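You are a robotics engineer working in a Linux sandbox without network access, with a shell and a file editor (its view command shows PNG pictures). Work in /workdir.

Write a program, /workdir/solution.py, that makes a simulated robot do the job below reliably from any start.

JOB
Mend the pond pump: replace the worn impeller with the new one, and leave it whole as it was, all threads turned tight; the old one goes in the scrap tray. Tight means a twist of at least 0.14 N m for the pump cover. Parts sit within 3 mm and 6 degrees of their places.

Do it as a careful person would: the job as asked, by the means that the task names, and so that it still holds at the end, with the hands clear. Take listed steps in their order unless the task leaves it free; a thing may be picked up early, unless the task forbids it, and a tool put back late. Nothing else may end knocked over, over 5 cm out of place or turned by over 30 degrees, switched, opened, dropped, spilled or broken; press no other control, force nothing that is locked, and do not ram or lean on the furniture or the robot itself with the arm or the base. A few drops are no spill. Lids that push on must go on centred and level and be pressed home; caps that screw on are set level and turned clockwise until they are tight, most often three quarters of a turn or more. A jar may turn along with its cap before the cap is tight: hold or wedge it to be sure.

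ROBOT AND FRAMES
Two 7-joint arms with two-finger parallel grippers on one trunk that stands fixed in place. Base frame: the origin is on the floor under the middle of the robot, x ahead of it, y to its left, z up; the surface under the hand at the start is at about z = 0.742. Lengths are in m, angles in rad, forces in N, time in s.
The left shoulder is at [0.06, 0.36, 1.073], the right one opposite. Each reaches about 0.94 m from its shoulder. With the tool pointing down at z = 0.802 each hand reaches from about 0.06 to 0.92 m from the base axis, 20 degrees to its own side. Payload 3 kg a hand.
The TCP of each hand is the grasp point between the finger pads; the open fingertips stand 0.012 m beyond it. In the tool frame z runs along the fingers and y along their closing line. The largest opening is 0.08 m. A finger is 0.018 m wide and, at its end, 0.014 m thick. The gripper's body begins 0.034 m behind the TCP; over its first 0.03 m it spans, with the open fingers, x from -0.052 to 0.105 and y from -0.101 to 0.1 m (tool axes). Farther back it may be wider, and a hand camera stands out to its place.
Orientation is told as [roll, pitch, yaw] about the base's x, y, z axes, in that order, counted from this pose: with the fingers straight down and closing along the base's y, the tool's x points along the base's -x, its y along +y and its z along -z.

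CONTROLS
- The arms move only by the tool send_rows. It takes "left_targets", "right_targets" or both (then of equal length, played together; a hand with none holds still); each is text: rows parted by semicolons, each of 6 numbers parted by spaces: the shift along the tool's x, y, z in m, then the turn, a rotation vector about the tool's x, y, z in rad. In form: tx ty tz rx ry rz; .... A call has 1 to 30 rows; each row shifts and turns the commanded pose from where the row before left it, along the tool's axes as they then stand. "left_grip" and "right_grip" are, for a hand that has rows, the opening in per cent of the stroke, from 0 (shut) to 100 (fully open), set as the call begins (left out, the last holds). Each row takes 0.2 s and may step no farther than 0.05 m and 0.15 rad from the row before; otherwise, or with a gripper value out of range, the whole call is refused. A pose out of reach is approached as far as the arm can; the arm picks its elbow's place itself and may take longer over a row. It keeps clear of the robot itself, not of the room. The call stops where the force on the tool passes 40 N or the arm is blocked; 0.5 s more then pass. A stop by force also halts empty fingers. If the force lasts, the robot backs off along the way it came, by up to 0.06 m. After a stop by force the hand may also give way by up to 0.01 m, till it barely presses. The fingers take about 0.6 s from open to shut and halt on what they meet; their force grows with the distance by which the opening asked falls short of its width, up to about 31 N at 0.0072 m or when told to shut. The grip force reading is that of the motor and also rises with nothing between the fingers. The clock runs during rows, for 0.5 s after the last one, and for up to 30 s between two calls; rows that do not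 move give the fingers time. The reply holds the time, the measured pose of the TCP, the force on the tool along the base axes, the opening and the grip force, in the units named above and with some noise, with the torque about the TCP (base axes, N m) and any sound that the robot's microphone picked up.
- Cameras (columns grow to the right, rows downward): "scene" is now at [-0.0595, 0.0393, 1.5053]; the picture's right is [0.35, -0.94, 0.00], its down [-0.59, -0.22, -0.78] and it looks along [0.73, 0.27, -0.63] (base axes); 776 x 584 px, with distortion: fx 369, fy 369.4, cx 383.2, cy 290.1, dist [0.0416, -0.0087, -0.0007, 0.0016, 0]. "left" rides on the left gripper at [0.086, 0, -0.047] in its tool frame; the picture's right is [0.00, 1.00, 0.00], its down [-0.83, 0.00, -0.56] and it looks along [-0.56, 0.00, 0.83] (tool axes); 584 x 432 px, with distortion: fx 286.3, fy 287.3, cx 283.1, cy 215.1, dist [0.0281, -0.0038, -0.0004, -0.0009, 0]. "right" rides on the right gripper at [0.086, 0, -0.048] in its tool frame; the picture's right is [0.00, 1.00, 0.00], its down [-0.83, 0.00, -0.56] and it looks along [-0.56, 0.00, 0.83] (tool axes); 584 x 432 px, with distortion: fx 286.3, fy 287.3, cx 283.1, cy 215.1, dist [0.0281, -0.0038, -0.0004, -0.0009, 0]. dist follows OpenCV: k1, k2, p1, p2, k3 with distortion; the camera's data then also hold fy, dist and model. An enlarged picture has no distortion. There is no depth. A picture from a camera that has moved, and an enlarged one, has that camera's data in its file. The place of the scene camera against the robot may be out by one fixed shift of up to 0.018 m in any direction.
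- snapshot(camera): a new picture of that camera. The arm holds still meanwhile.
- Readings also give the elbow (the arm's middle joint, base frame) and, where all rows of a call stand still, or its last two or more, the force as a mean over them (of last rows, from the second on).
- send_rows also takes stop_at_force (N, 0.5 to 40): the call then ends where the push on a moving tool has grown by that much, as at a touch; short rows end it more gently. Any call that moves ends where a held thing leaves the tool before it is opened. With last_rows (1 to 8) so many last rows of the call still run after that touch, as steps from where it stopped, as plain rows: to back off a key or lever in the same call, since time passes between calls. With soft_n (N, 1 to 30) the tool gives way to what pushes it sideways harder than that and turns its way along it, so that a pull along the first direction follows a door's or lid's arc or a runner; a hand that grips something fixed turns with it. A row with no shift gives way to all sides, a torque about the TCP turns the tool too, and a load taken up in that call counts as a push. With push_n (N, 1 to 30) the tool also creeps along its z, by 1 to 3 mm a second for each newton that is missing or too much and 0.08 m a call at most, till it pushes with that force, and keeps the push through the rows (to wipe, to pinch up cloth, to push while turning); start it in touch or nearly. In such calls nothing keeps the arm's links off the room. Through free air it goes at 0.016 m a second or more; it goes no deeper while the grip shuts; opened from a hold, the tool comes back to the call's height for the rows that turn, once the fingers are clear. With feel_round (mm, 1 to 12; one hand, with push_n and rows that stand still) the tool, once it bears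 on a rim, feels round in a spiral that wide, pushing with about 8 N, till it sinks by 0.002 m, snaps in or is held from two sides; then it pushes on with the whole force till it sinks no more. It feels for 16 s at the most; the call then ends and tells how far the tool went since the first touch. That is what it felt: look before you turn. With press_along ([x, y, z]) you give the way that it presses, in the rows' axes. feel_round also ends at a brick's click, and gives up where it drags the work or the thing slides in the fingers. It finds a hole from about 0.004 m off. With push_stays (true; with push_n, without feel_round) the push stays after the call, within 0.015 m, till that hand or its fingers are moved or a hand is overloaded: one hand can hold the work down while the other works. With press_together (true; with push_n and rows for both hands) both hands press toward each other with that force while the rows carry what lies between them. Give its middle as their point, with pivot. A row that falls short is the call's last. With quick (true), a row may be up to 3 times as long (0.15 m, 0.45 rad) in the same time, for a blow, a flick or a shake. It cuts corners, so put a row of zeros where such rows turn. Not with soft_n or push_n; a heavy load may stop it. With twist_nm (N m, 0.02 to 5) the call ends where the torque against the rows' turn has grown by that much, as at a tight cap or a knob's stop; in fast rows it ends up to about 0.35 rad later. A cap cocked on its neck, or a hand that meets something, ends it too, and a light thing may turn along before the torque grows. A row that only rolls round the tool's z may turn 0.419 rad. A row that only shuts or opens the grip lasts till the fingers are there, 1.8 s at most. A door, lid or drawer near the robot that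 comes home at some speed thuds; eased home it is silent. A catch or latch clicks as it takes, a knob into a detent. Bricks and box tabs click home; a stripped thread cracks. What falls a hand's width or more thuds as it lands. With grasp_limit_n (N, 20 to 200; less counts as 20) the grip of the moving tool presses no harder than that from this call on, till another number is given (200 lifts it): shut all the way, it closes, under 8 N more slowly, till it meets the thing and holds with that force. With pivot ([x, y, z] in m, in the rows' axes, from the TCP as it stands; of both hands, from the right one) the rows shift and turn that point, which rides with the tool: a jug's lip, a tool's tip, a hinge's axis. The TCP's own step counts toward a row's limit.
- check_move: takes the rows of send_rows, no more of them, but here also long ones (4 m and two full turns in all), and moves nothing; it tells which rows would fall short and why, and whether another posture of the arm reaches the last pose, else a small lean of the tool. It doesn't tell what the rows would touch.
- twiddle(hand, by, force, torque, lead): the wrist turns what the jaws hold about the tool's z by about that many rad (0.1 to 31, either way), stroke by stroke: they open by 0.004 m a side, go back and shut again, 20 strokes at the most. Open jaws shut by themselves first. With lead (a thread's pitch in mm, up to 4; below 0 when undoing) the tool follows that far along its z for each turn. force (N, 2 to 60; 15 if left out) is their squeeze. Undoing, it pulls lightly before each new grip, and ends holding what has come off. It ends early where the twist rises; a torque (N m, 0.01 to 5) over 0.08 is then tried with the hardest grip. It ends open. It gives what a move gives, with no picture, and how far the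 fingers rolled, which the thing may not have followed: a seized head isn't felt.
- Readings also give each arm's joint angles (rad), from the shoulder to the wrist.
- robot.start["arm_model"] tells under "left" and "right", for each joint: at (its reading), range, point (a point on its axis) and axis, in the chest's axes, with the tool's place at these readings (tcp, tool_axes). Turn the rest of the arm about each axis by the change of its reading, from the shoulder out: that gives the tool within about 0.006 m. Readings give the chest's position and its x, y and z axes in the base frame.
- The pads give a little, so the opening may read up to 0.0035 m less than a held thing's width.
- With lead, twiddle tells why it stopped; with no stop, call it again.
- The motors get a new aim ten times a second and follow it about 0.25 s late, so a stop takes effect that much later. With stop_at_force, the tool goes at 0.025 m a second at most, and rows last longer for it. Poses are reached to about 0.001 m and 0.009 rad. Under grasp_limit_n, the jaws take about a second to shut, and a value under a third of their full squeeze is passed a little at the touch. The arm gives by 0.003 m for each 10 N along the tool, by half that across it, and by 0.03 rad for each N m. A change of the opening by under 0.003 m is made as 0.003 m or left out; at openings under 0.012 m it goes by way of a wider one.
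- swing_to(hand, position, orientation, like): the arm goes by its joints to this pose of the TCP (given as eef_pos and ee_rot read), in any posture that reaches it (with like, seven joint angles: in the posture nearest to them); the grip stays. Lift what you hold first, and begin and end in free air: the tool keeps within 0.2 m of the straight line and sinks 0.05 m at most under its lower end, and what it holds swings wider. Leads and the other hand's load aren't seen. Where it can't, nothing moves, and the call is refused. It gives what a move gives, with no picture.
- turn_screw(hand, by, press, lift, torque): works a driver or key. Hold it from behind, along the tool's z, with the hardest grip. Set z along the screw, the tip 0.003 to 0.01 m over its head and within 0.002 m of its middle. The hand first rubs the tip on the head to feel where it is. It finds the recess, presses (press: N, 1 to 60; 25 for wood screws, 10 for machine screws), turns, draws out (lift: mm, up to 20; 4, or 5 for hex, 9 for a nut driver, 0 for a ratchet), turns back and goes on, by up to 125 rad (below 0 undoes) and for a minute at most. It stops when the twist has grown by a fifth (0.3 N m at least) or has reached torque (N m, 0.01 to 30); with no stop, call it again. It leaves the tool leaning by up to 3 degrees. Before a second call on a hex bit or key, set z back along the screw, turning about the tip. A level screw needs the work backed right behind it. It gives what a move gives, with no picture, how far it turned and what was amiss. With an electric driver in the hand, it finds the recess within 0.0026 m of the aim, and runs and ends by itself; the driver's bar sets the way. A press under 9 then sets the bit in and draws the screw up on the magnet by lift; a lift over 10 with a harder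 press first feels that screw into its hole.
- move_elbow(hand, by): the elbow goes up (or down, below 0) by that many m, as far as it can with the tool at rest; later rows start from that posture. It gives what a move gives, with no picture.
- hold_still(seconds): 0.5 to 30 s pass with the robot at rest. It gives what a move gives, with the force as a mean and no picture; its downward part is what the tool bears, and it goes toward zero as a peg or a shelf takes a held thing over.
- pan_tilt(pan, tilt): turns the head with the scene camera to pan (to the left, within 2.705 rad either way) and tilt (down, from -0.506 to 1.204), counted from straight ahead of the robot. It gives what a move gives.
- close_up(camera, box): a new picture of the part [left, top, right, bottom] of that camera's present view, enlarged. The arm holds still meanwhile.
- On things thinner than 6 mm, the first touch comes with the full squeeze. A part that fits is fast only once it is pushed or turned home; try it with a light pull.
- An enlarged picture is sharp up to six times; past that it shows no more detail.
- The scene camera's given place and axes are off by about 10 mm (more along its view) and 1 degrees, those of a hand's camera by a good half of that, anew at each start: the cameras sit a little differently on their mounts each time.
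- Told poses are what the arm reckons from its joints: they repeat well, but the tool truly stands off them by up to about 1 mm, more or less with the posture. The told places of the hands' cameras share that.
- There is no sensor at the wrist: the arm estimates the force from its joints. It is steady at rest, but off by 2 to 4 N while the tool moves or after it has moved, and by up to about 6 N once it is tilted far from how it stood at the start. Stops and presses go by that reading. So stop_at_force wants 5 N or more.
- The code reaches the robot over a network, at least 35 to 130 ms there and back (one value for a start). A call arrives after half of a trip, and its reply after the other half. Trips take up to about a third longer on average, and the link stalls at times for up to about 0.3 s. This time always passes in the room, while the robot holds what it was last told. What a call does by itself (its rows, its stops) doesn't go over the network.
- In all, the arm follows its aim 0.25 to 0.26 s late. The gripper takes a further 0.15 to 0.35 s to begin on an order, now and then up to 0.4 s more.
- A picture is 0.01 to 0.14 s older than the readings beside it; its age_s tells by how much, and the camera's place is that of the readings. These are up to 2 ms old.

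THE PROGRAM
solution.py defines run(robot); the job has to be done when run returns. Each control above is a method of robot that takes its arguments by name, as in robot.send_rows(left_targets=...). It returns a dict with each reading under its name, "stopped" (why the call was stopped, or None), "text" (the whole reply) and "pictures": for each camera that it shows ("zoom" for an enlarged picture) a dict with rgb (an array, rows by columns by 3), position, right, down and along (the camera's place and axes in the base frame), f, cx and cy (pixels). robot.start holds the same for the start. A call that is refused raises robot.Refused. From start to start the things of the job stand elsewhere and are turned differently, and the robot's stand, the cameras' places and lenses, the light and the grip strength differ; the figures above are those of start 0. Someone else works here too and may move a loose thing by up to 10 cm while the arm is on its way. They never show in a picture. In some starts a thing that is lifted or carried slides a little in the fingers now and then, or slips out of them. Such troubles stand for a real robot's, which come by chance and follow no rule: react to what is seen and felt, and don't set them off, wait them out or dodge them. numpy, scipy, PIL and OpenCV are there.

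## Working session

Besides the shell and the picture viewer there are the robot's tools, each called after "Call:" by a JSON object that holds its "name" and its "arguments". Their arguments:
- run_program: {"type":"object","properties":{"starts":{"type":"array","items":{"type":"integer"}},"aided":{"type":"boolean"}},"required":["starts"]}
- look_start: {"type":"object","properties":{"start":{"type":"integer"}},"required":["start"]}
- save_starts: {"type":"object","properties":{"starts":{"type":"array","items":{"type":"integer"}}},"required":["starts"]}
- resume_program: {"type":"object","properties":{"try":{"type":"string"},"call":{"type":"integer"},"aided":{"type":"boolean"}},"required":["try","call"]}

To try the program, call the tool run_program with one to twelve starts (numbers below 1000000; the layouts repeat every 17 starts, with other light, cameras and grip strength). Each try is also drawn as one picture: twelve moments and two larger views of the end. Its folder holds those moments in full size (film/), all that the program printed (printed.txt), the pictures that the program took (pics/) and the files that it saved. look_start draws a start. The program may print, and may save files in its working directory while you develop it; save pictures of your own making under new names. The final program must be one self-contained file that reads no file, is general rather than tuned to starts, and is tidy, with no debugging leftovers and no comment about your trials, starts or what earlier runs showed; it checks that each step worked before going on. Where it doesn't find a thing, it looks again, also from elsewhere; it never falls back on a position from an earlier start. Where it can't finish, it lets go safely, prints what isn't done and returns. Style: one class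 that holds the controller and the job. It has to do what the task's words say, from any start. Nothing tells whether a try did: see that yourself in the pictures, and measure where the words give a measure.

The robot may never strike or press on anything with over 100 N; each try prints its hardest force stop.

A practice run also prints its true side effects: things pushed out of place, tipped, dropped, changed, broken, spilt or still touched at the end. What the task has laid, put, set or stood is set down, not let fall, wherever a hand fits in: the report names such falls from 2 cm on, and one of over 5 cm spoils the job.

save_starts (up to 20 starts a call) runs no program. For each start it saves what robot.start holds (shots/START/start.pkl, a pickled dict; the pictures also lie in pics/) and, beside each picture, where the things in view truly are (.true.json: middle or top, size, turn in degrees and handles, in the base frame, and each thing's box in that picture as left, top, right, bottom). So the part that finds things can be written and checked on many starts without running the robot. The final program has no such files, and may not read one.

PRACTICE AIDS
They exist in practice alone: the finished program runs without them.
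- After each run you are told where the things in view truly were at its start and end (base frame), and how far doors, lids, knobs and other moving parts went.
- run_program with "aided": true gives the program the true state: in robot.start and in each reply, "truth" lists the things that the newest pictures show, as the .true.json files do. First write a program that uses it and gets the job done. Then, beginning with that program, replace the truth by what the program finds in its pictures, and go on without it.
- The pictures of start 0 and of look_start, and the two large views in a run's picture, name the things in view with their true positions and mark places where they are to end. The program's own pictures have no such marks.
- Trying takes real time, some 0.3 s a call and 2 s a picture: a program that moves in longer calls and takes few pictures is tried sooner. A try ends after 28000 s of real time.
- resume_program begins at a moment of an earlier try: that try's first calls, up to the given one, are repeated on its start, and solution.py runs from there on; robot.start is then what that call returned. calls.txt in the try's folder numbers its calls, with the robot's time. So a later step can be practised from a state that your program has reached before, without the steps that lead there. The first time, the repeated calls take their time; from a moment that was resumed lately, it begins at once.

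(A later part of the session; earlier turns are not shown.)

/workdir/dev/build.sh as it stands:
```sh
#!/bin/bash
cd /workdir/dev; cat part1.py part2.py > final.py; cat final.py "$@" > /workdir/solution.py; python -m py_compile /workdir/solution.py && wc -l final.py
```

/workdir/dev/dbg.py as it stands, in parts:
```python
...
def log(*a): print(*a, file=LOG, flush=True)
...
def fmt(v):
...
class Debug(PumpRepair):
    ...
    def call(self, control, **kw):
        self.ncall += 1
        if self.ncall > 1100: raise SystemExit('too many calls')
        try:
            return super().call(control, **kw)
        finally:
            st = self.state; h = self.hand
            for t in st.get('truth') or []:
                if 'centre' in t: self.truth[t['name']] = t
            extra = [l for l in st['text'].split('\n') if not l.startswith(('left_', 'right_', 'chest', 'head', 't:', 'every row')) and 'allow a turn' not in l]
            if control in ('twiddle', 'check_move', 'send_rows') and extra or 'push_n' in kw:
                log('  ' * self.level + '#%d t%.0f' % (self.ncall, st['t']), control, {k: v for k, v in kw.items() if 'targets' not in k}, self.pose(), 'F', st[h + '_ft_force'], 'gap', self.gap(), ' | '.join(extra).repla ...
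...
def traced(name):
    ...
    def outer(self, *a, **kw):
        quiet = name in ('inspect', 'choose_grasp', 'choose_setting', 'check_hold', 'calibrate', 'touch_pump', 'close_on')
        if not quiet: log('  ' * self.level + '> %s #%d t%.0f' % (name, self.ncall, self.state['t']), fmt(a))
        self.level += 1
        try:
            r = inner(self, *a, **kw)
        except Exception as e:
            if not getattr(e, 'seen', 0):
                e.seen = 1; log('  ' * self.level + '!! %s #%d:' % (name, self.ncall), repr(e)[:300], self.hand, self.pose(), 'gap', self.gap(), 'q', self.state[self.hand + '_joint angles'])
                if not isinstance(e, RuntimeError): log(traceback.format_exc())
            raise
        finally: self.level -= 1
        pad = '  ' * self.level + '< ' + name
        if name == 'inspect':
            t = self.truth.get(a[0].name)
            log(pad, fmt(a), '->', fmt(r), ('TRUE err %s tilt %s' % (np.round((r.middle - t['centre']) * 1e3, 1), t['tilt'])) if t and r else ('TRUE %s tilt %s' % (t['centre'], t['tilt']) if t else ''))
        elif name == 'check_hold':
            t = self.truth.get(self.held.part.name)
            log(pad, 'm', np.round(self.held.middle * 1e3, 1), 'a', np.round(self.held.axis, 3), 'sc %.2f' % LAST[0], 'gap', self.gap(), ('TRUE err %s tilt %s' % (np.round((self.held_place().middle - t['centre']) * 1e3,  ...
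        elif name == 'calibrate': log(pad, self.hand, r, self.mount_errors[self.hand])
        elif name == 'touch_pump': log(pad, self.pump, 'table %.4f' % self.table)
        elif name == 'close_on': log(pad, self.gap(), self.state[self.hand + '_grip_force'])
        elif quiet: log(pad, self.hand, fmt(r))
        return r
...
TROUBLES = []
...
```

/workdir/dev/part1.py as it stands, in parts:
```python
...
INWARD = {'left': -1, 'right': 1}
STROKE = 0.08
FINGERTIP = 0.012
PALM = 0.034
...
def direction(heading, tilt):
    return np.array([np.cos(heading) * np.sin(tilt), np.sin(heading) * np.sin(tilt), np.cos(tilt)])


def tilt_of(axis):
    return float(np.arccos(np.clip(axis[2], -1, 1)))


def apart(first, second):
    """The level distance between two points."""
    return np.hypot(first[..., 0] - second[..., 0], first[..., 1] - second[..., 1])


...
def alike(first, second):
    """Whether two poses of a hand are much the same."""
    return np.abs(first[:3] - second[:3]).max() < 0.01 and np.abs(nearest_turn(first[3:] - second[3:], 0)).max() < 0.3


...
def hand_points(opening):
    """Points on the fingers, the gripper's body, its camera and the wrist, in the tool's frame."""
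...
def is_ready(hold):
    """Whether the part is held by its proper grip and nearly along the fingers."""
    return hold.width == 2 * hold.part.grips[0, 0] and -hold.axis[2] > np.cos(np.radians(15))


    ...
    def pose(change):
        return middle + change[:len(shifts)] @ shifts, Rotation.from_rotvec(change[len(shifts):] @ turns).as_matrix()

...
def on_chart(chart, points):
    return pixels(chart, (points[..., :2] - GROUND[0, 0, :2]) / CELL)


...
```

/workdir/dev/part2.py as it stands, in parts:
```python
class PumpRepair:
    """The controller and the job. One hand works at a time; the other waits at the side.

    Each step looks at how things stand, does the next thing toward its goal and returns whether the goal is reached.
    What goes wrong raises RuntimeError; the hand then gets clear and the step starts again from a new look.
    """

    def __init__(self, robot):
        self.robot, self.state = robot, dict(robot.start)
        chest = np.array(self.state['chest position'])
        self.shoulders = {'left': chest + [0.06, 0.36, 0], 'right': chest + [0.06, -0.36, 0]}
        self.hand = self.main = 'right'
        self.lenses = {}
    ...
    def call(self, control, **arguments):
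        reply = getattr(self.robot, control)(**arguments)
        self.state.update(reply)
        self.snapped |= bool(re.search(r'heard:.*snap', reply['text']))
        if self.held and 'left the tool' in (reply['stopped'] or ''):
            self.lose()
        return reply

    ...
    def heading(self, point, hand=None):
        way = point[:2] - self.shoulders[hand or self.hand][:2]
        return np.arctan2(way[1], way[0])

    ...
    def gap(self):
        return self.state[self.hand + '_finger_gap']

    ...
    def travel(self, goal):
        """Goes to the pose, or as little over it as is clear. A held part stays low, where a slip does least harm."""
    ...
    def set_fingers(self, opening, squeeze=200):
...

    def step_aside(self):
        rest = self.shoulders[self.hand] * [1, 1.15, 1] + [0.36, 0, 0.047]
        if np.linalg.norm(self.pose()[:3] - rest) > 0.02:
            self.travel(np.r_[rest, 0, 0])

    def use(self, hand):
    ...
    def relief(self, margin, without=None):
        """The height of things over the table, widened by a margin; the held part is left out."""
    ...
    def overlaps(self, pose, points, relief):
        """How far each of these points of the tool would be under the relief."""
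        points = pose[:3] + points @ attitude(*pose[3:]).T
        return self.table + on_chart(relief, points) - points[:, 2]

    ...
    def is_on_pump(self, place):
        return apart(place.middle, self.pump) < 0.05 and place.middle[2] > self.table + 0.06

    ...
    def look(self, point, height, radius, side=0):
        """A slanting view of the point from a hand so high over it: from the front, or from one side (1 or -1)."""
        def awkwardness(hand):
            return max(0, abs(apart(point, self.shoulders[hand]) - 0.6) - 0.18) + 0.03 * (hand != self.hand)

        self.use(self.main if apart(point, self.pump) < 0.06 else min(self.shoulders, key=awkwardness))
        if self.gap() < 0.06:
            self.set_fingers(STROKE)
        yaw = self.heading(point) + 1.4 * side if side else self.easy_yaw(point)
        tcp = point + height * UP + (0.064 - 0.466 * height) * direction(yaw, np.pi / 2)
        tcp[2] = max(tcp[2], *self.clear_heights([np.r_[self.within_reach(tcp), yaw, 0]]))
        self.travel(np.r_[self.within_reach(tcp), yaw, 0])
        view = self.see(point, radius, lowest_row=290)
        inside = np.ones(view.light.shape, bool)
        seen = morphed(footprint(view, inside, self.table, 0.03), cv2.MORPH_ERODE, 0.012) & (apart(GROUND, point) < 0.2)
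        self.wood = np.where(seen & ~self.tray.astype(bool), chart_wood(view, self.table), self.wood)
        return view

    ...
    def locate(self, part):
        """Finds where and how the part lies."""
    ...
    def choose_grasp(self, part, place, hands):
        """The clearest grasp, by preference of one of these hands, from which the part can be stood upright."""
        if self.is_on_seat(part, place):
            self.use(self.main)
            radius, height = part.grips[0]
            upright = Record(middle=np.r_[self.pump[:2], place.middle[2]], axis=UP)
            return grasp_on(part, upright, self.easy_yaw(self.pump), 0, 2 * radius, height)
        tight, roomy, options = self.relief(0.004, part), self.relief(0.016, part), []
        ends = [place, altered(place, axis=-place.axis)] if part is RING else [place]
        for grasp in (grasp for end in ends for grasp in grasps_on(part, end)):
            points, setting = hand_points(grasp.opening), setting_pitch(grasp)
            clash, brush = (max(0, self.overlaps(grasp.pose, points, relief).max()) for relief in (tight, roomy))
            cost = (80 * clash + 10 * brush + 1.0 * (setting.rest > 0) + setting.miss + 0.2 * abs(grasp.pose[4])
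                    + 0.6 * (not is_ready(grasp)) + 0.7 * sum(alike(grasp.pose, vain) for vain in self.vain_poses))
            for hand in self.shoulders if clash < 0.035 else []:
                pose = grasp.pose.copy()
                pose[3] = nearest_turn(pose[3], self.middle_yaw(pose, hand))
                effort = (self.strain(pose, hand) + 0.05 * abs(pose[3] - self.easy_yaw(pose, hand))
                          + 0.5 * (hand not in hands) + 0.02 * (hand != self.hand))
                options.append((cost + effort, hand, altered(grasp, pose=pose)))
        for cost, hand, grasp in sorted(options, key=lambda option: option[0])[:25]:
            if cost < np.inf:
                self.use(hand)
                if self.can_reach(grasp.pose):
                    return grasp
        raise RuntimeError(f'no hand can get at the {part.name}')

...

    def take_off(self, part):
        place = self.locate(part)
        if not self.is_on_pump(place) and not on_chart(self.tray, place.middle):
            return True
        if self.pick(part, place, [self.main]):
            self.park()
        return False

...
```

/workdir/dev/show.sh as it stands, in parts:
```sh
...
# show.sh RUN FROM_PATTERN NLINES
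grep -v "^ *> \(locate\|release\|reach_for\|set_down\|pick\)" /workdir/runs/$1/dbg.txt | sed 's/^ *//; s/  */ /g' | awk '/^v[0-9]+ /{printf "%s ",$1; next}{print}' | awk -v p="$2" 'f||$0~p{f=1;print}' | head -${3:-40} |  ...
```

Call:
{"name": "resume_program", "arguments": {"try": "025_start49", "call": 535, "aided": true}}

```text
start 49: the program ran to its end; ended at 1314 s after 2 calls; force stops 0; side effects: pp cover on the floor; picture: runs/028_start49/film.png
truly, at the start (base frame, m): new impeller middle [0.748, 0.041, 0.769], turned -78.0 degrees; filter ring middle [0.72, -0.05, 0.862], turned -90.0 degrees; pump cover middle [0.72, -0.05, 0.847], turned -90.0 degrees; strainer cage middle [0.72, -0.05, 0.851], turned -90.0 degrees; scrap tray top [0.653, 0.231, 0.746], turned -104.0 degrees; scrap tray middle [0.653, 0.231, 0.757], turned -104.0 degrees; spares holder middle [0.73, -0.217, 0.76], turned -56.0 degrees
truly, at the end (base frame, m): new impeller middle [0.72, -0.05, 0.818], turned 61.0 degrees; filter ring middle [0.587, -0.164, 0.754], turned -89.0 degrees; pump cover middle [-1.829, -0.074, 0.026], turned -15.0 degrees; strainer cage middle [0.51, -0.058, 0.77], turned -72.0 degrees; worn impeller middle [0.656, 0.232, 0.773], turned 145.0 degrees; scrap tray top [0.653, 0.231, 0.746], turned -104.0 degrees
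1307.8 [2.855, -1.374, -1.569, 1.318, -1.388, 1.621, 0.188] [0.381, 0.3679, 1.135] [0.6914, 0.0048, 0.9637] [0.007, -0.002, -0.848] None ['left hand out of reach, approached as far as the arm can: row 10 (row 10: joint 1 at its end (1 is at the shoulder); short by 0.014 m and 0.052 rad)']
the arm fell short
1308.7 [2.859, -1.358, -1.562, 1.304, -1.374, 1.634, 0.188] [0.3789, 0.3671, 1.1401] [0.6926, 0.0067, 0.9745] [0.005, -0.002, -0.839] None ['left hand out of reach, approached as far as the arm can: row 1 (row 1: joint 1 at its end (1 is at the shoulder); short by 0.021 m and 0.0 rad)']
1314.3 [-0.131, -0.611, -0.014, 2.529, -0.012, 1.223, -0.138] [-0.0532, 0.346, 1.3789] [0.4198, 0.4139, 1.1195] [0.005, 0.0, 0.0] None []
```

```bash
cd /workdir/dev; python - <<'EOF'
s=open('part2.py').read()
def rep(a,b):
    global s
    assert s.count(a)==1,(s.count(a),a); s=s.replace(a,b)
rep('''    def step_aside(self):
        rest = self.shoulders[self.hand] * [1, 1.15, 1] + [0.36, 0, 0.047]
        if np.linalg.norm(self.pose()[:3] - rest) > 0.02:
            self.travel(np.r_[rest, 0, 0])
''','''    def is_contorted(self):
        """Whether the elbow has strayed to one side of the arm, or the shoulder has turned round."""
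        elbow = self.state[self.hand + '_elbow'] - self.shoulders[self.hand]
        sideways = direction(self.heading(self.pose()) + np.pi / 2, np.pi / 2)
        return abs(elbow @ sideways) > 0.15 or abs(self.state[self.hand + '_joint angles'][0]) > 1.5

    def step_aside(self):
        """Takes the arm out of the head's view and the other arm's way, in an easy posture."""
        rest = self.shoulders[self.hand] * [1, 1.15, 1] + [0.36, 0, 0.047]
        if np.linalg.norm(self.pose()[:3] - rest) > 0.02:
            self.travel(np.r_[rest, 0, 0])
        if self.is_contorted():
            self.call('swing_to', hand=self.hand, position=rest.tolist(), orientation=[0, 0, 0], like=EASY_POSTURE)
''')
rep('''        if self.gap() < 0.06:
            self.set_fingers(STROKE)
''','''        if self.is_contorted():
            self.step_aside()
        if self.gap() < 0.06:
            self.set_fingers(STROKE)
''')
rep('''    def take_off(self, part):
        place = self.locate(part)
        if not self.is_on_pump(place) and not on_chart(self.tray, place.middle):
            return True
''','''    def take_off(self, part):
        """The part is to stand upright on the table, clear of the pump."""
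        place = self.locate(part)
        if apart(place.middle, self.pump) > 0.11 and tilt_of(place.axis) < 0.3 and not on_chart(self.tray, place.middle):
            return True
''')
open('part2.py','w').write(s)
s=open('part1.py').read()
rep('''STROKE = 0.08
''','''EASY_POSTURE = [0, 0, 0, 2.1, 0, 1.0, 0]
STROKE = 0.08
''')
open('part1.py','w').write(s)
EOF
awk 'length>120{print FILENAME": "FNR": "length}' part1.py part2.py; for s in 41 43 54; do echo == $s; grep -n "###\|!!" ../runs/025_start$s/dbg.txt | sed 's/  */ /g; s/ q \[.*//; s/RuntimeError//' | grep -v "slipped.*gap 0.0[78]" | cut -c1-170 | head -12; done; grep -n "stopped\|40 N" ../runs/025_start43/dbg.txt | grep -v "TOUCH\|twiddle" | sed 's/  */ /g' | cut -c1-330
```

```text
part2.py: 603: 121
== 41
61:### DROP filter ring [ 0.6381 -0.0017 0.9026 -0.002 0.005 ]
146:### DROP new impeller [ 0.6217 -0.1537 0.8438 0. -0.004 ]
163: !! reach_for #227: ('the hand met something on its way') right [ 0.6005 -0.2483 0.768 1.6628 -0.433 ] gap 0.0529
174: !! reach_for #239: ('the hand met something on its way') right [ 0.6009 -0.2482 0.7676 1.6511 -0.438 ] gap 0.0529
185: !! reach_for #250: ('the hand met something on its way') right [ 0.6002 -0.2496 0.7689 -1.4945 0.784 ] gap 0.0529
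200:### DROP new impeller [ 0.6746 -0.307 0.8124 1.588 -0.005 ]
231:### DROP new impeller [ 0.608 -0.3346 0.8387 -0.004 -0.007 ]
== 43
81:### DROP pump cover [0.5307 0.0501 0.8051 0.391 0.004 ]
120:### DROP worn impeller [ 0.6218 0.0364 0.8447 -0.004 -0.002 ]
160:### DROP new impeller [ 0.706 -0.1448 0.8505 0. 0.002 ]
243:### DROP filter ring [ 0.545 -0.1924 0.8055 0.002 0.002 ]
== 54
41:### DROP strainer cage [ 0.6712 -0.006 0.8951 -0.002 -0.016 ]
141:### DROP new impeller [0.6363 0.018 0.8654 0. 0. ]
175:### DROP new impeller [0.7127 0.0075 0.9024 0.007 0. ]
207: !! reach_for #287: ('the hand met something on its way') left [ 0.4946 0.0184 0.7674 1.002 -0.4331] gap 0.0528
218: !! reach_for #299: ('the hand met something on its way') left [ 0.5077 0.0406 0.7697 1.018 -0.433 ] gap 0.041
228: !! reach_for #311: ('the new impeller is no longer where it was') left [ 0.4939 0.0188 0.8149 1.0087 -0.435 ] gap 0.0528
240: !! reach_for #325: ('the hand met something on its way') left [ 0.5062 0.0399 0.7716 0.9811 -0.431 ] gap 0.041
270:### DROP new impeller [ 0.4719 -0.0025 0.8159 0.689 -0.093 ]
288: !! set_down #386: ('the new impeller slipped from the fingers') left [ 0.5012 0.0311 0.8375 -1.8725 0.85 ] gap 0.0201
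320: !! reach_for #426: ('the hand met something on its way') left [ 0.5279 -0.0866 0.8037 0.007 0.005 ] gap 0.0692
238: #330 t719 send_rows {'right_grip': np.float64(53.99999999999999), 'grasp_limit_n': 20} [ 0.5286 -0.2025 0.7598 0.001 0.003 ] F [-2.0, 0.6, 0.9] gap 0.0422 stopped in row 3 (right hand): the held thing left the tool; the commanded pose is now the measured one 
255: #354 t754 send_rows {'right_grip': np.float64(53.99999999999999), 'grasp_limit_n': 20} [ 0.5717 -0.1761 0.7594 1.836 -0.005 ] F [-0.7, 1.1, 1.1] gap 0.0435 stops so far: 1, the hardest at 40 N | stopped in row 2 (right hand): the force on the tool passed its limit at 40 N (the readings are from after the stop); the commande
256: #355 t755 send_rows {'stop_at_force': 10} [ 0.5717 -0.1761 0.7595 1.836 -0.005 ] F [-0.8, 0.9, 1.1] gap 0.0439 stops so far: 1, the hardest at 40 N 
257: #356 t757 send_rows {'right_grip': np.float64(53.99999999999999), 'grasp_limit_n': 20} [ 0.5716 -0.1762 0.7595 1.836 -0.005 ] F [-0.7, 1.0, 1.0] gap 0.0435 stops so far: 1, the hardest at 40 N 
259: #357 t759 send_rows {} [ 0.5709 -0.1758 0.8069 1.836 -0.002 ] F [0.1, 1.0, 0.0] gap 0.0442 stops so far: 1, the hardest at 40 N 
260: #358 t760 send_rows {} [ 0.572 -0.1759 0.8067 1.836 -0.005 ] F [0.1, 0.1, 0.3] gap 0.0442 stops so far: 1, the hardest at 40 N 
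264: #360 t765 send_rows {} [ 0.7714 -0.0504 0.9034 0.002 -0.002 ] F [-1.0, 1.9, 1.1] gap 0.0445 stops so far: 1, the hardest at 40 N 
267: #362 t767 send_rows {'stop_at_force': 10} [ 0.7713 -0.0493 0.8985 -0.005 -0.004 ] F [-2.2, 1.9, 2.0] gap 0.0445 stops so far: 1, the hardest at 40 N 
268: #363 t769 send_rows {'stop_at_force': 12} [ 0.7713 -0.0499 0.868 0.005 0.005 ] F [-2.7, -2.4, 2.1] gap 0.0449 stops so far: 1, the hardest at 40 N 
270: #364 t772 send_rows {'right_grip': np.float64(85.49999999999999), 'grasp_limit_n': 20} [ 0.7713 -0.0499 0.868 0.007 0.005 ] F [-1.3, 0.6, -0.5] gap 0.068 stops so far: 1, the hardest at 40 N 
271: #365 t773 send_rows {} [ 0.7716 -0.0492 0.9012 -0.002 0.005 ] F [0.3, -0.6, -0.2] gap 0.068 stops so far: 1, the hardest at 40 N 
272: #366 t774 send_rows {} [ 0.7712 -0.0499 0.9012 0.007 0.005 ] F [-0.2, 1.1, -0.1] gap 0.068 stops so far: 1, the hardest at 40 N 
275: #367 t776 send_rows {} [ 0.7711 -0.0503 0.9731 0.007 0.005 ] F [-0.6, 0.1, 0.4] gap 0.068 stops so far: 1, the hardest at 40 N 
276: #368 t778 send_rows {} [ 0.7803 -0.0497 0.9724 0.007 0.005 ] F [0.4, -0.3, 0.0] gap 0.068 stops so far: 1, the hardest at 40 N 
281: #370 t781 send_rows {} [ 0.5892 -0.0582 0.88 0. -0.005 ] F [-0.1, 0.1, 1.2] gap 0.068 stops so far: 1, the hardest at 40 N 
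287: #373 t783 send_rows {} [ 0.5769 -0.058 0.8315 0.002 0. ] F [-1.4, 1.0, 1.1] gap 0.068 stops so far: 1, the hardest at 40 N 
288: #374 t785 send_rows {'right_grip': np.float64(97.5), 'grasp_limit_n': 200} [ 0.5768 -0.058 0.8316 0.002 0. ] F [-1.2, 1.0, 1.0] gap 0.0779 stops so far: 1, the hardest at 40 N 
290: #376 t788 send_rows {'stop_at_force': 10} [ 0.5762 -0.058 0.7768 -0.003 0. ] F [0.1, 1.0, -0.7] gap 0.0779 stops so far: 1, the hardest at 40 N 
291: #377 t789 send_rows {'stop_at_force': 10} [ 0.5761 -0.058 0.7778 -0.003 0. ] F [0.1, 0.2, -0.4] gap 0.0779 stops so far: 1, the hardest at 40 N 
292: #378 t790 send_rows {'stop_at_force': 10} [ 0.5768 -0.0584 0.7768 -0.004 0. ] F [0.7, 0.3, 2.3] gap 0.0779 stops so far: 1, the hardest at 40 N 
293: #379 t792 send_rows {'right_grip': 0.0, 'grasp_limit_n': 200} [ 0.5767 -0.0583 0.7767 0.003 0. ] F [0.1, 1.3, 1.8] gap 0.0561 stops so far: 1, the hardest at 40 N 
295: #380 t794 send_rows {} [ 0.5766 -0.0583 0.8229 0.003 0. ] F [-0.8, 1.2, 0.7] gap 0.0561 stops so far: 1, the hardest at 40 N 
296: #381 t796 send_rows {} [ 0.5767 -0.0583 0.8228 0.004 0. ] F [-0.1, 1.2, 0.9] gap 0.0561 stops so far: 1, the hardest at 40 N 
300: #383 t799 send_rows {} [ 0.7708 -0.0497 0.9237 -0.005 0.001 ] F [-1.2, 0.6, 0.6] gap 0.0561 stops so far: 1, the hardest at 40 N 
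303: #385 t801 send_rows {'stop_at_force': 10} [ 0.7707 -0.0497 0.9189 0.003 0.002 ] F [-0.8, 0.5, 0.0] gap 0.0561 stops so far: 1, the hardest at 40 N 
304: #386 t805 send_rows {'stop_at_force': 12} [ 0.7713 -0.0497 0.8589 0.003 -0.005 ] F [-2.7, -1.1, 11.0] gap 0.0561 stops so far: 1, the hardest at 40 N 
306: #387 t807 send_rows {'right_grip': np.float64(97.5), 'grasp_limit_n': 200} [ 0.7712 -0.0499 0.8592 0.003 -0.005 ] F [-0.5, 1.4, 1.2] gap 0.0779 stops so far: 1, the hardest at 40 N 
307: #388 t809 send_rows {} [ 0.7712 -0.0494 0.9001 0.003 -0.005 ] F [-1.2, 0.2, 0.1] gap 0.0779 stops so far: 1, the hardest at 40 N 
308: #389 t810 send_rows {} [ 0.771 -0.0499 0.907 0.003 -0.005 ] F [-0.7, 1.0, 0.3] gap 0.0779 stops so far: 1, the hardest at 40 N 
311: #390 t812 send_rows {} [ 0.7713 -0.05 0.9622 0.003 -0.007 ] F [-1.3, 2.3, 0.5] gap 0.0779 stops so far: 1, the hardest at 40 N 
312: #391 t813 send_rows {} [ 0.7816 -0.0498 0.9614 -0.005 0.003 ] F [0.2, 0.6, 1.1] gap 0.0779 stops so far: 1, the hardest at 40 N 
318: #393 t815 send_rows {} [ 0.7704 -0.0499 0.9142 0.003 0.003 ] F [-0.1, -0.5, -0.8] gap 0.0779 stops so far: 1, the hardest at 40 N 
319: #394 t816 send_rows {'right_grip': np.float64(97.5), 'grasp_limit_n': 200} [ 0.7704 -0.0499 0.9143 0.003 0.003 ] F [-0.1, -0.5, -0.7] gap 0.0779 stops so far: 1, the hardest at 40 N 
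320: #395 t819 send_rows {'stop_at_force': 10} [ 0.7706 -0.0494 0.8596 0.003 -0.005 ] F [-0.7, 0.2, -0.3] gap 0.0779 stops so far: 1, the hardest at 40 N 
321: #396 t822 send_rows {'right_grip': 0.0, 'grasp_limit_n': 200} [ 0.7707 -0.0496 0.8598 -0.002 -0.005 ] F [-0.5, 1.1, -0.4] gap 0.0561 stops so far: 1, the hardest at 40 N 
323: #397 t824 send_rows {'push_n': 29} [ 0.7706 -0.05 0.8585 -0.003 -0.016 ] F [-11.0, -7.1, 23.8] gap 0.0561 heard: snap | stops so far: 1, the hardest at 40 N ['heard: snap']
324: #398 t826 send_rows {} [ 0.7706 -0.05 0.8585 -0.003 -0.014 ] F [-6.1, -5.2, 14.1] gap 0.0561 stops so far: 1, the hardest at 40 N 
325: #399 t827 send_rows {} [ 0.7706 -0.05 0.8585 -0.003 -0.014 ] F [-4.6, -3.3, 7.8] gap 0.0561 stops so far: 1, the hardest at 40 N 
326: #400 t828 send_rows {} [ 0.7706 -0.05 0.8585 -0.003 -0.012 ] F [-3.5, -2.6, 4.8] gap 0.0561 stops so far: 1, the hardest at 40 N 
327: #401 t830 send_rows {'right_grip': np.float64(97.5), 'grasp_limit_n': 200} [ 0.7706 -0.05 0.8584 -0.003 -0.012 ] F [-1.2, 0.6, 0.5] gap 0.0779 stops so far: 1, the hardest at 40 N 
328: #402 t832 send_rows {} [ 0.7713 -0.049 0.9049 -0.003 -0.004 ] F [-0.6, 0.9, 0.8] gap 0.0779 stops so far: 1, the hardest at 40 N 
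329: #403 t833 send_rows {} [ 0.7701 -0.0498 0.9079 -0.0031 -0.012 ] F [-0.9, 0.9, 1.5] gap 0.0779 stops so far: 1, the hardest at 40 N 
332: #404 t834 send_rows {} [ 0.7703 -0.05 0.9617 -0.003 -0.013 ] F [0.2, 0.5, 0.8] gap 0.0779 stops so far: 1, the hardest at 40 N 
333: #405 t836 send_rows {} [ 0.782 -0.0505 0.962 -0.001 0. ] F [-1.2, 0.9, -0.8] gap 0.0779 stops so far: 1, the hardest at 40 N 
337: #408 t840 send_rows {'right_grip': 100.0, 'grasp_limit_n': 200} [ 0.7819 -0.0505 0.962 -0.001 0. ] F [-1.1, 0.7, -0.5] gap 0.0779 stops so far: 1, the hardest at 40 N 
338: #409 t842 send_rows {} [ 0.7819 -0.0505 0.962 -0.001 0. ] F [-1.2, 0.7, -0.6] gap 0.0779 stops so far: 1, the hardest at 40 N 
340: #410 t843 send_rows {} [ 0.7817 -0.0506 0.9675 -0.001 0. ] F [-1.4, 2.0, 1.0] gap 0.0779 stops so far: 1, the hardest at 40 N 
341: #411 t849 send_rows {} [ 0.4215 -0.4138 1.1231 -0.002 0. ] F [0.0, 1.5, 0.9] gap 0.0779 stops so far: 1, the hardest at 40 N 
```

```bash
cd /workdir/dev; sed -i "s/and 'allow a turn' not in l\]/and 'allow a turn' not in l and 'stops so far' not in l]/" dbg.py; f(){ sed -n "$2,$3p" ../runs/$1/dbg.txt | grep "choose_grasp\|!!\|< inspect\|^ *v[0-9]" | sed 's/^ *//; s/  */ /g; s/ q \[.*//; s/RuntimeError//; s/(\[.*) -> //' | awk '/^v[0-9]+ /{printf "%s ",$1; next}{print}' | cut -c1-170; echo ----; }; f 025_start41 155 196; f 025_start54 198 252; f 025_start54 312 321
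```

```text
v050 v051 < inspect new impeller ([ 0.5979 -0.2275 0.7556] tilt 81.0 hd -85 sc 0.71) TRUE err [ -8.1 -41.5 -13.4] tilt 0
< choose_grasp right grasp([ 0.5998 -0.2488 0.7632 1.6594 -0.4363] w31 m[-16.2 -0. 15.9] a[ 0.83 -0. -0.56])
v052 !! reach_for #227: ('the hand met something on its way') right [ 0.6005 -0.2483 0.768 1.6628 -0.433 ] gap 0.0529
v053 < inspect new impeller ([ 0.598 -0.228 0.7562] tilt 78.9 hd -85 sc 0.77) TRUE err [ -8. -42. -12.8] tilt 0
< choose_grasp right grasp([ 0.5997 -0.2492 0.7645 1.6505 -0.4363] w31 m[-15.8 -0. 16.5] a[ 0.81 -0. -0.59])
v054 !! reach_for #239: ('the hand met something on its way') right [ 0.6009 -0.2482 0.7676 1.6511 -0.438 ] gap 0.0529
v055 < inspect new impeller ([ 0.5977 -0.228 0.7563] tilt 78.6 hd -86 sc 0.77) TRUE err [ -8.3 -42. -12.7] tilt 0
< choose_grasp right grasp([ 0.5994 -0.2506 0.7637 -1.4959 0.7854] w31 m[10.8 0. 21.2] a[-0.55 0. -0.83])
v056 !! reach_for #250: ('the hand met something on its way') right [ 0.6002 -0.2496 0.7689 -1.4945 0.784 ] gap 0.0529
v057 < inspect new impeller ([ 0.5974 -0.228 0.7571] tilt 77.9 hd -86 sc 0.77) TRUE err [ -8.6 -42. -11.9] tilt 0
< choose_grasp right grasp([ 0.5988 -0.2471 0.7662 1.6408 0. ] w31 m[-19.1 0. 9.1] a[ 0.98 -0. -0.21])
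v058 v059 
----
v059 < inspect new impeller ([0.5049 0.0375 0.7552] tilt 84.4 hd -122 sc 0.63) TRUE err [-1.1 -1.5 0.2] tilt 81
< choose_grasp left grasp([ 0.4933 0.0193 0.7617 1.0036 -0.4363] w31 m[-16.8 -0. 14.9] a[ 0.86 -0. -0.51])
v060 !! reach_for #287: ('the hand met something on its way') left [ 0.4946 0.0184 0.7674 1.002 -0.4331] gap 0.0528
v061 < inspect new impeller ([0.5055 0.0373 0.7542] tilt 84.4 hd -122 sc 0.63) TRUE err [-0.5 -1.7 -0.8] tilt 81
< choose_grasp left grasp([ 0.5078 0.041 0.7581 1.0114 -0.4363] w19 m[ 5.6 -0. 1.7] a[ 0.86 -0. -0.51])
v062 !! reach_for #299: ('the hand met something on its way') left [ 0.5077 0.0406 0.7697 1.018 -0.433 ] gap 0.041
v063 < inspect new impeller ([0.5055 0.037 0.7541] tilt 84.4 hd -122 sc 0.63) TRUE err [-0.5 -2. -0.9] tilt 81
< choose_grasp left grasp([ 0.4941 0.0188 0.7605 1.0106 -0.4363] w31 m[-16.8 0. 14.9] a[ 0.86 0. -0.51])
v064 !! reach_for #311: ('the new impeller is no longer where it was') left [ 0.4939 0.0188 0.8149 1.0087 -0.435 ] gap 0.0528
v065 v066 < inspect new impeller ([0.5055 0.0377 0.7554] tilt 80.6 hd -124 sc 0.74) TRUE err [-0.5 -1.3 0.4] tilt 81
< choose_grasp left grasp([ 0.5071 0.0402 0.7616 0.98 -0.4363] w19 m[ 5.4 -0. 4.3] a[ 0.82 0. -0.57])
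v067 !! reach_for #325: ('the hand met something on its way') left [ 0.5062 0.0399 0.7716 0.9811 -0.431 ] gap 0.041
v068 < inspect new impeller ([0.5057 0.0378 0.7552] tilt 80.4 hd -124 sc 0.79) TRUE err [-0.3 -1.2 0.2] tilt 81
< choose_grasp left grasp([ 0.495 0.0218 0.7634 -2.1583 0. ] w31 m[19.2 0. 8.2] a[-0.99 -0. -0.17])
v069 v070 
----
v084 < inspect pump cover ([ 0.5283 -0.0858 0.7655] tilt 0.2 hd 96 sc 0.80) TRUE err [-0.7 -0.8 0.5] tilt 0
< choose_grasp left grasp([ 0.5283 -0.0858 0.761 0. 0. ] w47 m[ 0. 0. -4.5] a[ 0. 0. -1.])
v085 !! reach_for #426: ('the hand met something on its way') left [ 0.5279 -0.0866 0.8037 0.007 0.005 ] gap 0.0692
----
```

```bash
cd /workdir/dev; python - <<'EOF'
s=open('part2.py').read()
def rep(a,b):
    global s
    assert s.count(a)==1,(s.count(a),a); s=s.replace(a,b)
rep('''            cost = (80 * clash + 10 * brush + 1.0 * (setting.rest > 0) + setting.miss + 0.2 * abs(grasp.pose[4])
                    + 0.6 * (not is_ready(grasp)) + 0.7 * sum(alike(grasp.pose, vain) for vain in self.vain_poses))
''','''            risk = 1.2 * (clash > 0) + 60 * clash + 10 * brush + sum(alike(grasp.pose, v) for v in self.vain_poses)
            cost = risk + (setting.rest > 0) + setting.miss + 0.2 * abs(grasp.pose[4]) + 0.6 * (not is_ready(grasp))
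''')
rep('''        if apart(place.middle, self.pump) > 0.11 and tilt_of(place.axis) < 0.3 and not on_chart(self.tray, place.middle):
            return True
''','''        if apart(place.middle, self.pump) > 0.11 and place.axis[2] > 0.95 and not on_chart(self.tray, place.middle):
            return True
''')
open('part2.py','w').write(s)
s=open('dbg.py').read()
rep("elif quiet: log(pad, self.hand, fmt(r))","""elif name == 'choose_grasp': log(pad, self.hand, fmt(r), 'clash %.1f' % (1e3 * self.overlaps(r.pose, hand_points(r.opening), self.relief(0.004, a[0])).max()))
        elif quiet: log(pad, self.hand, fmt(r))""")
rep("if control in ('twiddle', 'check_move', 'send_rows') and extra or","if control in ('twiddle', 'check_move', 'send_rows') and extra or control == 'swing_to' or")
rep("if self.ncall > 1100: raise SystemExit('too many calls')","if self.ncall > 1100 or sum('nowhere' in t for t in TROUBLES) > 2: raise SystemExit('too many calls')")
open('dbg.py','w').write(s)
EOF
awk 'length>120{print FILENAME": "FNR": "length}' part1.py part2.py; echo "DROPS, PDROP, SEED = 4, 0.35, 3" > opt.py; ./build.sh dbg.py opt.py
```

```text
1253 final.py
```

Call:
{"name": "run_program", "arguments": {"starts": [36,50,41,51,52,56,57,59], "aided": true}}

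```text
start 36: the program ran to its end; ended at 994 s after 496 calls; force stops 0; side effects: none; picture: runs/029_start36/film.png
truly, at the start (base frame, m): new impeller middle [0.562, -0.165, 0.769], turned 164.0 degrees; filter ring middle [0.67, -0.05, 0.862], turned -90.0 degrees; pump cover middle [0.67, -0.05, 0.847], turned -90.0 degrees; strainer cage middle [0.67, -0.05, 0.851], turned -90.0 degrees; scrap tray top [0.739, 0.189, 0.746], turned -54.0 degrees; spares holder middle [0.674, -0.206, 0.76], turned -87.0 degrees; scrap tray middle [0.739, 0.189, 0.757], turned -54.0 degrees
truly, at the end (base frame, m): new impeller middle [0.67, -0.05, 0.818], turned 57.0 degrees; filter ring middle [0.67, -0.05, 0.862], turned 22.0 degrees; pump cover middle [0.67, -0.05, 0.847], turned -99.0 degrees; strainer cage middle [0.67, -0.05, 0.851], turned -90.0 degrees; worn impeller middle [0.745, 0.18, 0.773], turned -90.0 degrees; scrap tray top [0.739, 0.189, 0.746], turned -54.0 degrees
The pump is mended.
9 troubles ['the filter ring slipped from the fingers', 'the fingers did not close on the pump co', 'the hand met something on its way', 'the pump cover slipped from the fingers']

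start 50: the program ran to its end; ended at 1070 s after 529 calls; force stops 0; side effects: none; picture: runs/029_start50/film.png
truly, at the start (base frame, m): new impeller middle [0.625, -0.23, 0.769], turned -34.0 degrees; filter ring middle [0.57, -0.1, 0.862], turned -90.0 degrees; pump cover middle [0.57, -0.1, 0.847], turned -90.0 degrees; strainer cage middle [0.57, -0.1, 0.851], turned -90.0 degrees; scrap tray top [0.614, 0.178, 0.746], turned -62.0 degrees; scrap tray middle [0.614, 0.178, 0.757], turned -62.0 degrees; spares holder middle [0.491, -0.263, 0.76], turned -95.0 degrees; pond pump leaflet middle [0.85, 0.0, 0.875], turned -94.0 degrees
truly, at the end (base frame, m): new impeller middle [0.57, -0.1, 0.818], turned -56.0 degrees; filter ring middle [0.571, -0.1, 0.862], turned -128.0 degrees; pump cover middle [0.57, -0.1, 0.847], turned 11.0 degrees; strainer cage middle [0.57, -0.1, 0.851], turned -90.0 degrees; worn impeller middle [0.619, 0.176, 0.773], turned -133.0 degrees; scrap tray top [0.614, 0.178, 0.746], turned -62.0 degrees; spares holder middle [0.486, -0.265, 0.76], turned -91.0 degrees
The pump is mended.
11 troubles ['the filter ring slipped from the fingers', 'the hand met something on its way', 'the new impeller is no longer where it w', 'the pump cover is no longer where it was']

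start 41: the program ran to its end; ended at 1132 s after 550 calls; force stops 0; side effects: none; picture: runs/029_start41/film.png
truly, at the start (base frame, m): new impeller middle [0.606, -0.186, 0.769], turned 93.0 degrees; filter ring middle [0.67, -0.05, 0.862], turned -90.0 degrees; pump cover middle [0.67, -0.05, 0.847], turned -90.0 degrees; strainer cage middle [0.67, -0.05, 0.851], turned -90.0 degrees; scrap tray top [0.738, 0.141, 0.746], turned -71.0 degrees; scrap tray middle [0.738, 0.141, 0.757], turned -71.0 degrees; spares holder middle [0.555, -0.188, 0.76], turned -92.0 degrees
truly, at the end (base frame, m): filter ring middle [0.67, -0.05, 0.862], turned 67.0 degrees; pump cover middle [0.67, -0.05, 0.847], turned 90.0 degrees; strainer cage middle [0.67, -0.05, 0.851], turned -87.0 degrees; worn impeller middle [0.734, 0.132, 0.773], turned -17.0 degrees; scrap tray top [0.738, 0.141, 0.746], turned -71.0 degrees
The pump is mended.
8 troubles ['the filter ring slipped from the fingers', 'the hand met something on its way', 'the worn impeller is no longer where it ', 'the worn impeller slipped from the finge']

start 51: the program ran to its end; ended at 1230 s after 597 calls; force stops 1, the hardest at 40 N; side effects: none; picture: runs/029_start51/film.png
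truly, at the start (base frame, m): new impeller middle [0.668, -0.037, 0.769], turned 158.0 degrees; filter ring middle [0.77, 0.05, 0.862], turned -90.0 degrees; pump cover middle [0.77, 0.05, 0.847], turned -90.0 degrees; strainer cage middle [0.77, 0.05, 0.851], turned -90.0 degrees; scrap tray top [0.651, 0.285, 0.746], turned -60.0 degrees; scrap tray middle [0.651, 0.285, 0.757], turned -60.0 degrees; spares holder middle [0.755, -0.158, 0.76], turned -65.0 degrees
truly, at the end (base frame, m): new impeller middle [0.77, 0.051, 0.818], turned -161.0 degrees; filter ring middle [0.769, 0.05, 0.862], turned -95.0 degrees; pump cover middle [0.77, 0.05, 0.847], turned -107.0 degrees; strainer cage middle [0.77, 0.05, 0.851], turned -114.0 degrees; worn impeller middle [0.651, 0.288, 0.773], turned 18.0 degrees; scrap tray top [0.651, 0.285, 0.746], turned -60.0 degrees
The pump is mended.
9 troubles ['the fingers did not close on the pump co', 'the pump cover slipped from the fingers', 'the strainer cage slipped from the finge', 'the worn impeller is no longer where it ']

start 52: the program ran to its end; ended at 834 s after 409 calls; force stops 1, the hardest at 87 N; side effects: none; picture: runs/029_start52/film.png
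truly, at the start (base frame, m): new impeller middle [0.816, -0.241, 0.769], turned 70.0 degrees; filter ring middle [0.77, -0.1, 0.862], turned -90.0 degrees; pump cover middle [0.77, -0.1, 0.847], turned -90.0 degrees; strainer cage middle [0.77, -0.1, 0.851], turned -90.0 degrees; scrap tray top [0.674, 0.157, 0.746], turned -72.0 degrees; scrap tray middle [0.674, 0.157, 0.757], turned -72.0 degrees; spares holder middle [0.667, -0.293, 0.76], turned -67.0 degrees
truly, at the end (base frame, m): new impeller middle [0.77, -0.1, 0.818], turned 38.0 degrees; filter ring middle [0.771, -0.101, 0.862], turned 75.0 degrees; pump cover middle [0.77, -0.1, 0.847], turned 103.0 degrees; strainer cage middle [0.77, -0.1, 0.851], turned -86.0 degrees; worn impeller middle [0.663, 0.141, 0.773], turned -90.0 degrees; scrap tray top [0.674, 0.157, 0.746], turned -72.0 degrees
The pump is mended.
5 troubles ['stopped in row 8 (right hand): the force', 'the filter ring slipped from the fingers', 'the new impeller slipped from the finger']

start 56: the program crashed; ended at 368 s after 165 calls; force stops 0; side effects: pp foam on the floor; picture: runs/029_start56/film.png
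truly, at the start (base frame, m): new impeller middle [0.539, -0.364, 0.769], turned 7.0 degrees; filter ring middle [0.67, -0.15, 0.862], turned -90.0 degrees; pump cover middle [0.67, -0.15, 0.847], turned -90.0 degrees; strainer cage middle [0.67, -0.15, 0.851], turned -90.0 degrees; scrap tray top [0.723, 0.023, 0.746], turned -67.0 degrees; spares holder middle [0.586, -0.377, 0.76], turned -116.0 degrees; scrap tray middle [0.723, 0.023, 0.757], turned -67.0 degrees
truly, at the end (base frame, m): new impeller middle [0.539, -0.364, 0.769], turned 7.0 degrees; filter ring middle [0.379, 0.148, 0.025], turned -22.0 degrees; pump cover middle [0.67, -0.15, 0.847], turned -90.0 degrees; strainer cage middle [0.521, -0.118, 0.77], turned -90.0 degrees; scrap tray top [0.723, 0.023, 0.746], turned -67.0 degrees; spares holder middle [0.586, -0.377, 0.76], turned -116.0 degrees
too many calls

start 57: the program ran to its end; ended at 894 s after 431 calls; force stops 0; side effects: none; picture: runs/029_start57/film.png
truly, at the start (base frame, m): new impeller middle [0.823, -0.146, 0.769], turned -33.0 degrees; filter ring middle [0.77, 0.0, 0.862], turned -90.0 degrees; pump cover middle [0.77, 0.0, 0.847], turned -90.0 degrees; strainer cage middle [0.77, 0.0, 0.851], turned -90.0 degrees; scrap tray top [0.84, 0.198, 0.746], turned -112.0 degrees; spares holder middle [0.622, -0.062, 0.76], turned -91.0 degrees; scrap tray middle [0.84, 0.198, 0.757], turned -112.0 degrees
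truly, at the end (base frame, m): new impeller middle [0.77, -0.001, 0.818], turned -110.0 degrees; filter ring middle [0.77, 0.0, 0.862], turned -173.0 degrees; pump cover middle [0.77, 0.0, 0.847], turned -164.0 degrees; strainer cage middle [0.77, 0.0, 0.851], turned -93.0 degrees; worn impeller middle [0.827, 0.203, 0.773], turned -90.0 degrees; scrap tray top [0.84, 0.198, 0.746], turned -112.0 degrees
The pump is mended.
5 troubles ['the filter ring slipped from the fingers', 'the new impeller slipped from the finger', 'the pump cover slipped from the fingers']

start 59: the program ran to its end; ended at 679 s after 317 calls; force stops 0; side effects: none; picture: runs/029_start59/film.png
truly, at the start (base frame, m): new impeller middle [0.686, -0.249, 0.769], turned 119.0 degrees; filter ring middle [0.77, -0.05, 0.862], turned -90.0 degrees; pump cover middle [0.77, -0.05, 0.847], turned -90.0 degrees; strainer cage middle [0.77, -0.05, 0.851], turned -90.0 degrees; scrap tray top [0.785, 0.122, 0.746], turned -110.0 degrees; scrap tray middle [0.785, 0.122, 0.757], turned -110.0 degrees
truly, at the end (base frame, m): new impeller middle [0.77, -0.051, 0.818], turned 119.0 degrees; filter ring middle [0.77, -0.05, 0.862], turned -75.0 degrees; pump cover middle [0.77, -0.05, 0.847], turned 81.0 degrees; strainer cage middle [0.77, -0.05, 0.851], turned -90.0 degrees; worn impeller middle [0.791, 0.116, 0.773], turned -90.0 degrees; scrap tray top [0.785, 0.122, 0.746], turned -110.0 degrees
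The pump is mended.
0 troubles []
```

```bash
cd /workdir/dev; n=$(grep -n "passed its limit" ../runs/029_start52/dbg.txt | head -1 | cut -d: -f1); sed -n "$((n-9)),$((n+8))p" ../runs/029_start52/dbg.txt | sed 's/^ *//; s/  */ /g; s/RuntimeError//' | cut -c1-330; grep -h "passed its limit" ../runs/029_start51/dbg.txt | sed 's/^ *//; s/  */ /g' | cut -c1-250;  for s in 36 50 41 51 56; do echo == $s; grep -n "###\|!!" ../runs/029_start$s/dbg.txt | sed 's/  */ /g; s/ q \[.*//; s/RuntimeError//' | grep -v "slipped.*gap 0.0[78]\|nowhere" | cut -c1-150 | head -12; done
```

```text
< inspect pump cover ([ 0.7706 -0.1 0.8466] tilt 0.0 hd 0 sc 0.00) -> ([ 0.7709 -0.1002 0.8456] tilt 0.1 hd 73 sc 0.88) TRUE err [ 0.9 -0.2 -1.4] tilt 0
> put_on #325 t688 filter ring
> locate #325 t688 filter ring
v067 #327 right
< inspect filter ring ([ 0.6294 -0.0394 0.7533] tilt 0.9 hd 118 sc 0.89) -> ([ 0.6295 -0.0393 0.7529] tilt 0.4 hd 167 sc 0.96) TRUE err [ 0.5 -0.3 -1.1] tilt 0
> pick #327 t691 filter ring ([ 0.6295 -0.0393 0.7529] tilt 0.4 hd 167 sc 0.96) ['right']
< choose_grasp right grasp([ 0.6292 -0.038 0.7577 1.8326 0.2618] w46 m[ 0. -0. 5.] a[ 0.26 0.01 -0.97]) clash -0.5
> reach_for #328 t691 grasp([ 0.6292 -0.038 0.7577 1.8326 0.2618] w46 m[ 0. -0. 5.] a[ 0.26 0.01 -0.97]) ([ 0.6295 -0.0393 0.7529] tilt 0.4 hd 167 sc 0.96)
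v068 #331 right
#332 t701 send_rows {'stop_at_force': 10} [ 0.6307 -0.0367 0.766 1.8336 0.2491] F [0.5, -0.9, -2.4] gap 0.0675 stopped in row 8 (right hand): the force on the tool passed its limit at 87 N (the readings are from after the stop); the commanded pose is now the measured one 
!! reach_for #332: ('stopped in row 8 (right hand): the force on the tool passed its limit at 87 N (the readings are from after the stop); the commanded pose is now the measured one') right [ 0.6307 -0.0367 0.766 1.8336 0.2491] gap 0.0675 q [0.316, 0.848, 0.283, 1.63, -0.597, 0.873, -0.89]
> get_clear #332 t701 
> put_on #336 t708 filter ring
> locate #336 t708 filter ring
v069 #338 right
< inspect filter ring ([ 0.6295 -0.0393 0.7529] tilt 0.4 hd 167 sc 0.96) -> ([ 0.6293 -0.0394 0.7538] tilt 0.6 hd 167 sc 0.96) TRUE err [ 0.3 -0.4 -0.2] tilt 0
> pick #338 t713 filter ring ([ 0.6293 -0.0394 0.7538] tilt 0.6 hd 167 sc 0.96) ['right']
< choose_grasp right grasp([ 0.6293 -0.0394 0.7588 3.4034 0. ] w46 m[0. 0. 5.] a[-0.01 -0.01 -1. ]) clash -4.7
#534 t1128 send_rows {'left_grip': np.float64(53.99999999999999), 'grasp_limit_n': 20} [ 0.5375 -0.1322 0.7595 0.005 -0.005 ] F [-0.6, -0.2, 1.8] gap 0.0428 stopped in row 1 (left hand): the force on the tool passed its limit at 40 N (the readings ar
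== 36
61:### DROP filter ring [ 0.6703 -0.0493 0.9019 0.002 -0.004 ]
86:### DROP pump cover [ 0.6358 -0.1311 0.8556 3.079 -0.003 ]
99: !! reach_for #136: ('the hand met something on its way') right [ 0.6187 -0.1801 0.7895 2.148 0.002 ] gap 0.0686
130:### DROP pump cover [ 0.5554 -0.3175 0.8407 -1.5359 0.04 ]
147: !! close_on #202: ('the fingers did not close on the pump cover as they should') right [ 0.6163 -0.2543 0.7722 -0.166 -0.005 ] gap 0.0251
159: !! reach_for #217: ('the hand met something on its way') right [ 0.6177 -0.2412 0.7898 1.391 0.004 ] gap 0.069
170: !! reach_for #228: ('the hand met something on its way') right [ 0.6169 -0.2427 0.7869 1.3651 -0.435 ] gap 0.069
201:### DROP pump cover [ 0.5514 -0.3256 0.8392 -1.4192 0.7 ]
331: !! insert #445: ('the filter ring slipped from the fingers') right [ 0.6702 -0.0502 0.8701 -0.001 0. ] gap 0.0435
== 50
60:### DROP filter ring [ 0.5946 -0.228 0.8507 -0.002 0.005 ]
83:### DROP pump cover [ 0.5752 -0.133 0.8783 3.8732 -0.002 ]
103:### DROP pump cover [ 0.5962 -0.2575 0.8409 -1.3465 0.836 ]
119: !! reach_for #164: ('the hand met something on its way') right [ 0.5514 -0.2205 0.7899 1.335 -0.004 ] gap 0.0686
130: !! reach_for #177: ('the pump cover is no longer where it was') right [ 0.5507 -0.2238 0.8264 1.3359 -0.442 ] gap 0.0686
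142: !! reach_for #190: ('the hand met something on its way') right [ 0.5514 -0.2187 0.7864 1.3305 0.529 ] gap 0.0686
153: !! reach_for #204: ('the hand met something on its way') left [ 0.551 -0.2214 0.7748 -1.8085 0.263 ] gap 0.069
168:### DROP pump cover [ 0.5725 -0.2718 0.8247 1.3693 0.189 ]
221: !! set_down #298: ('the worn impeller slipped from the fingers') right [ 0.5973 0.0498 0.839 -0. 0.009 ] gap 0.0076
272: !! reach_for #368: ('the new impeller is no longer where it was') right [ 0.6237 -0.4173 0.8146 1.4388 -0.428 ] gap 0.0528
282: !! reach_for #377: ('the new impeller is no longer where it was') right [ 0.6276 -0.3936 0.8142 1.4359 -0.435 ] gap 0.0409
== 41
62:### DROP filter ring [ 0.639 -0.0017 0.9048 -0.004 0.002 ]
121: !! reach_for #175: ('the worn impeller is no longer where it was') left [ 0.4558 0.0854 0.8472 0.002 -0.002 ] gap 0.0529
136: !! reach_for #193: ('the hand met something on its way') left [ 0.558 0.1109 0.7835 0.241 -0.433 ] gap 0.0411
171:### DROP worn impeller [ 0.474 0.0105 0.8503 -1.683 0.314 ]
189:### DROP worn impeller [ 0.4331 -0.0574 0.8368 -2.2123 0.681 ]
202: !! reach_for #291: ('the worn impeller is no longer where it was') left [ 0.4359 -0.0554 0.8209 -2.259 0.525 ] gap 0.0529
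213: !! reach_for #303: ('the worn impeller is no longer where it was') left [ 0.438 -0.0523 0.8223 -2.257 0.004 ] gap 0.0529
246:### DROP worn impeller [ 0.57 0.248 0.8217 -1.7396 -0.211 ]
== 51
40:### DROP strainer cage [0.7311 0.0535 0.9255 0.004 0. ]
103:### DROP pump cover [0.7332 0.0655 0.878 1.222 0.004 ]
119: !! close_on #168: ('the fingers did not close on the pump cover as they should') left [ 0.5664 -0.087 0.7777 0.861 -0.002 ] gap 0.0119
171: !! set_down #238: ('the worn impeller slipped from the fingers') left [0.729 0.1329 0.8681 0.004 0.003 ] gap 0.0156
188:### DROP worn impeller [ 0.6436 0.0929 0.8313 -0.237 -0.002 ]
234: !! reach_for #331: ('the worn impeller is no longer where it was') left [ 0.7668 0.5002 0.8479 -0.003 -0.004 ] gap 0.053
255: !! set_down #359: ('the worn impeller slipped from the fingers') left [ 0.5055 -0.1102 0.8146 -1.8969 0.759 ] gap 0.0088
269: !! pick #378: ('the worn impeller slipped from the fingers') left [ 0.5161 -0.0637 0.8108 -1.669 -0.208 ] gap 0.0201
286:### DROP worn impeller [ 0.7084 0.3818 0.8073 -1.4045 0.516 ]
== 56
41:### DROP strainer cage [ 0.5363 -0.1202 0.8363 -0. -0.007 ]
61:### DROP filter ring [ 0.6593 -0.1349 0.9038 -0. 0.007 ]
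```

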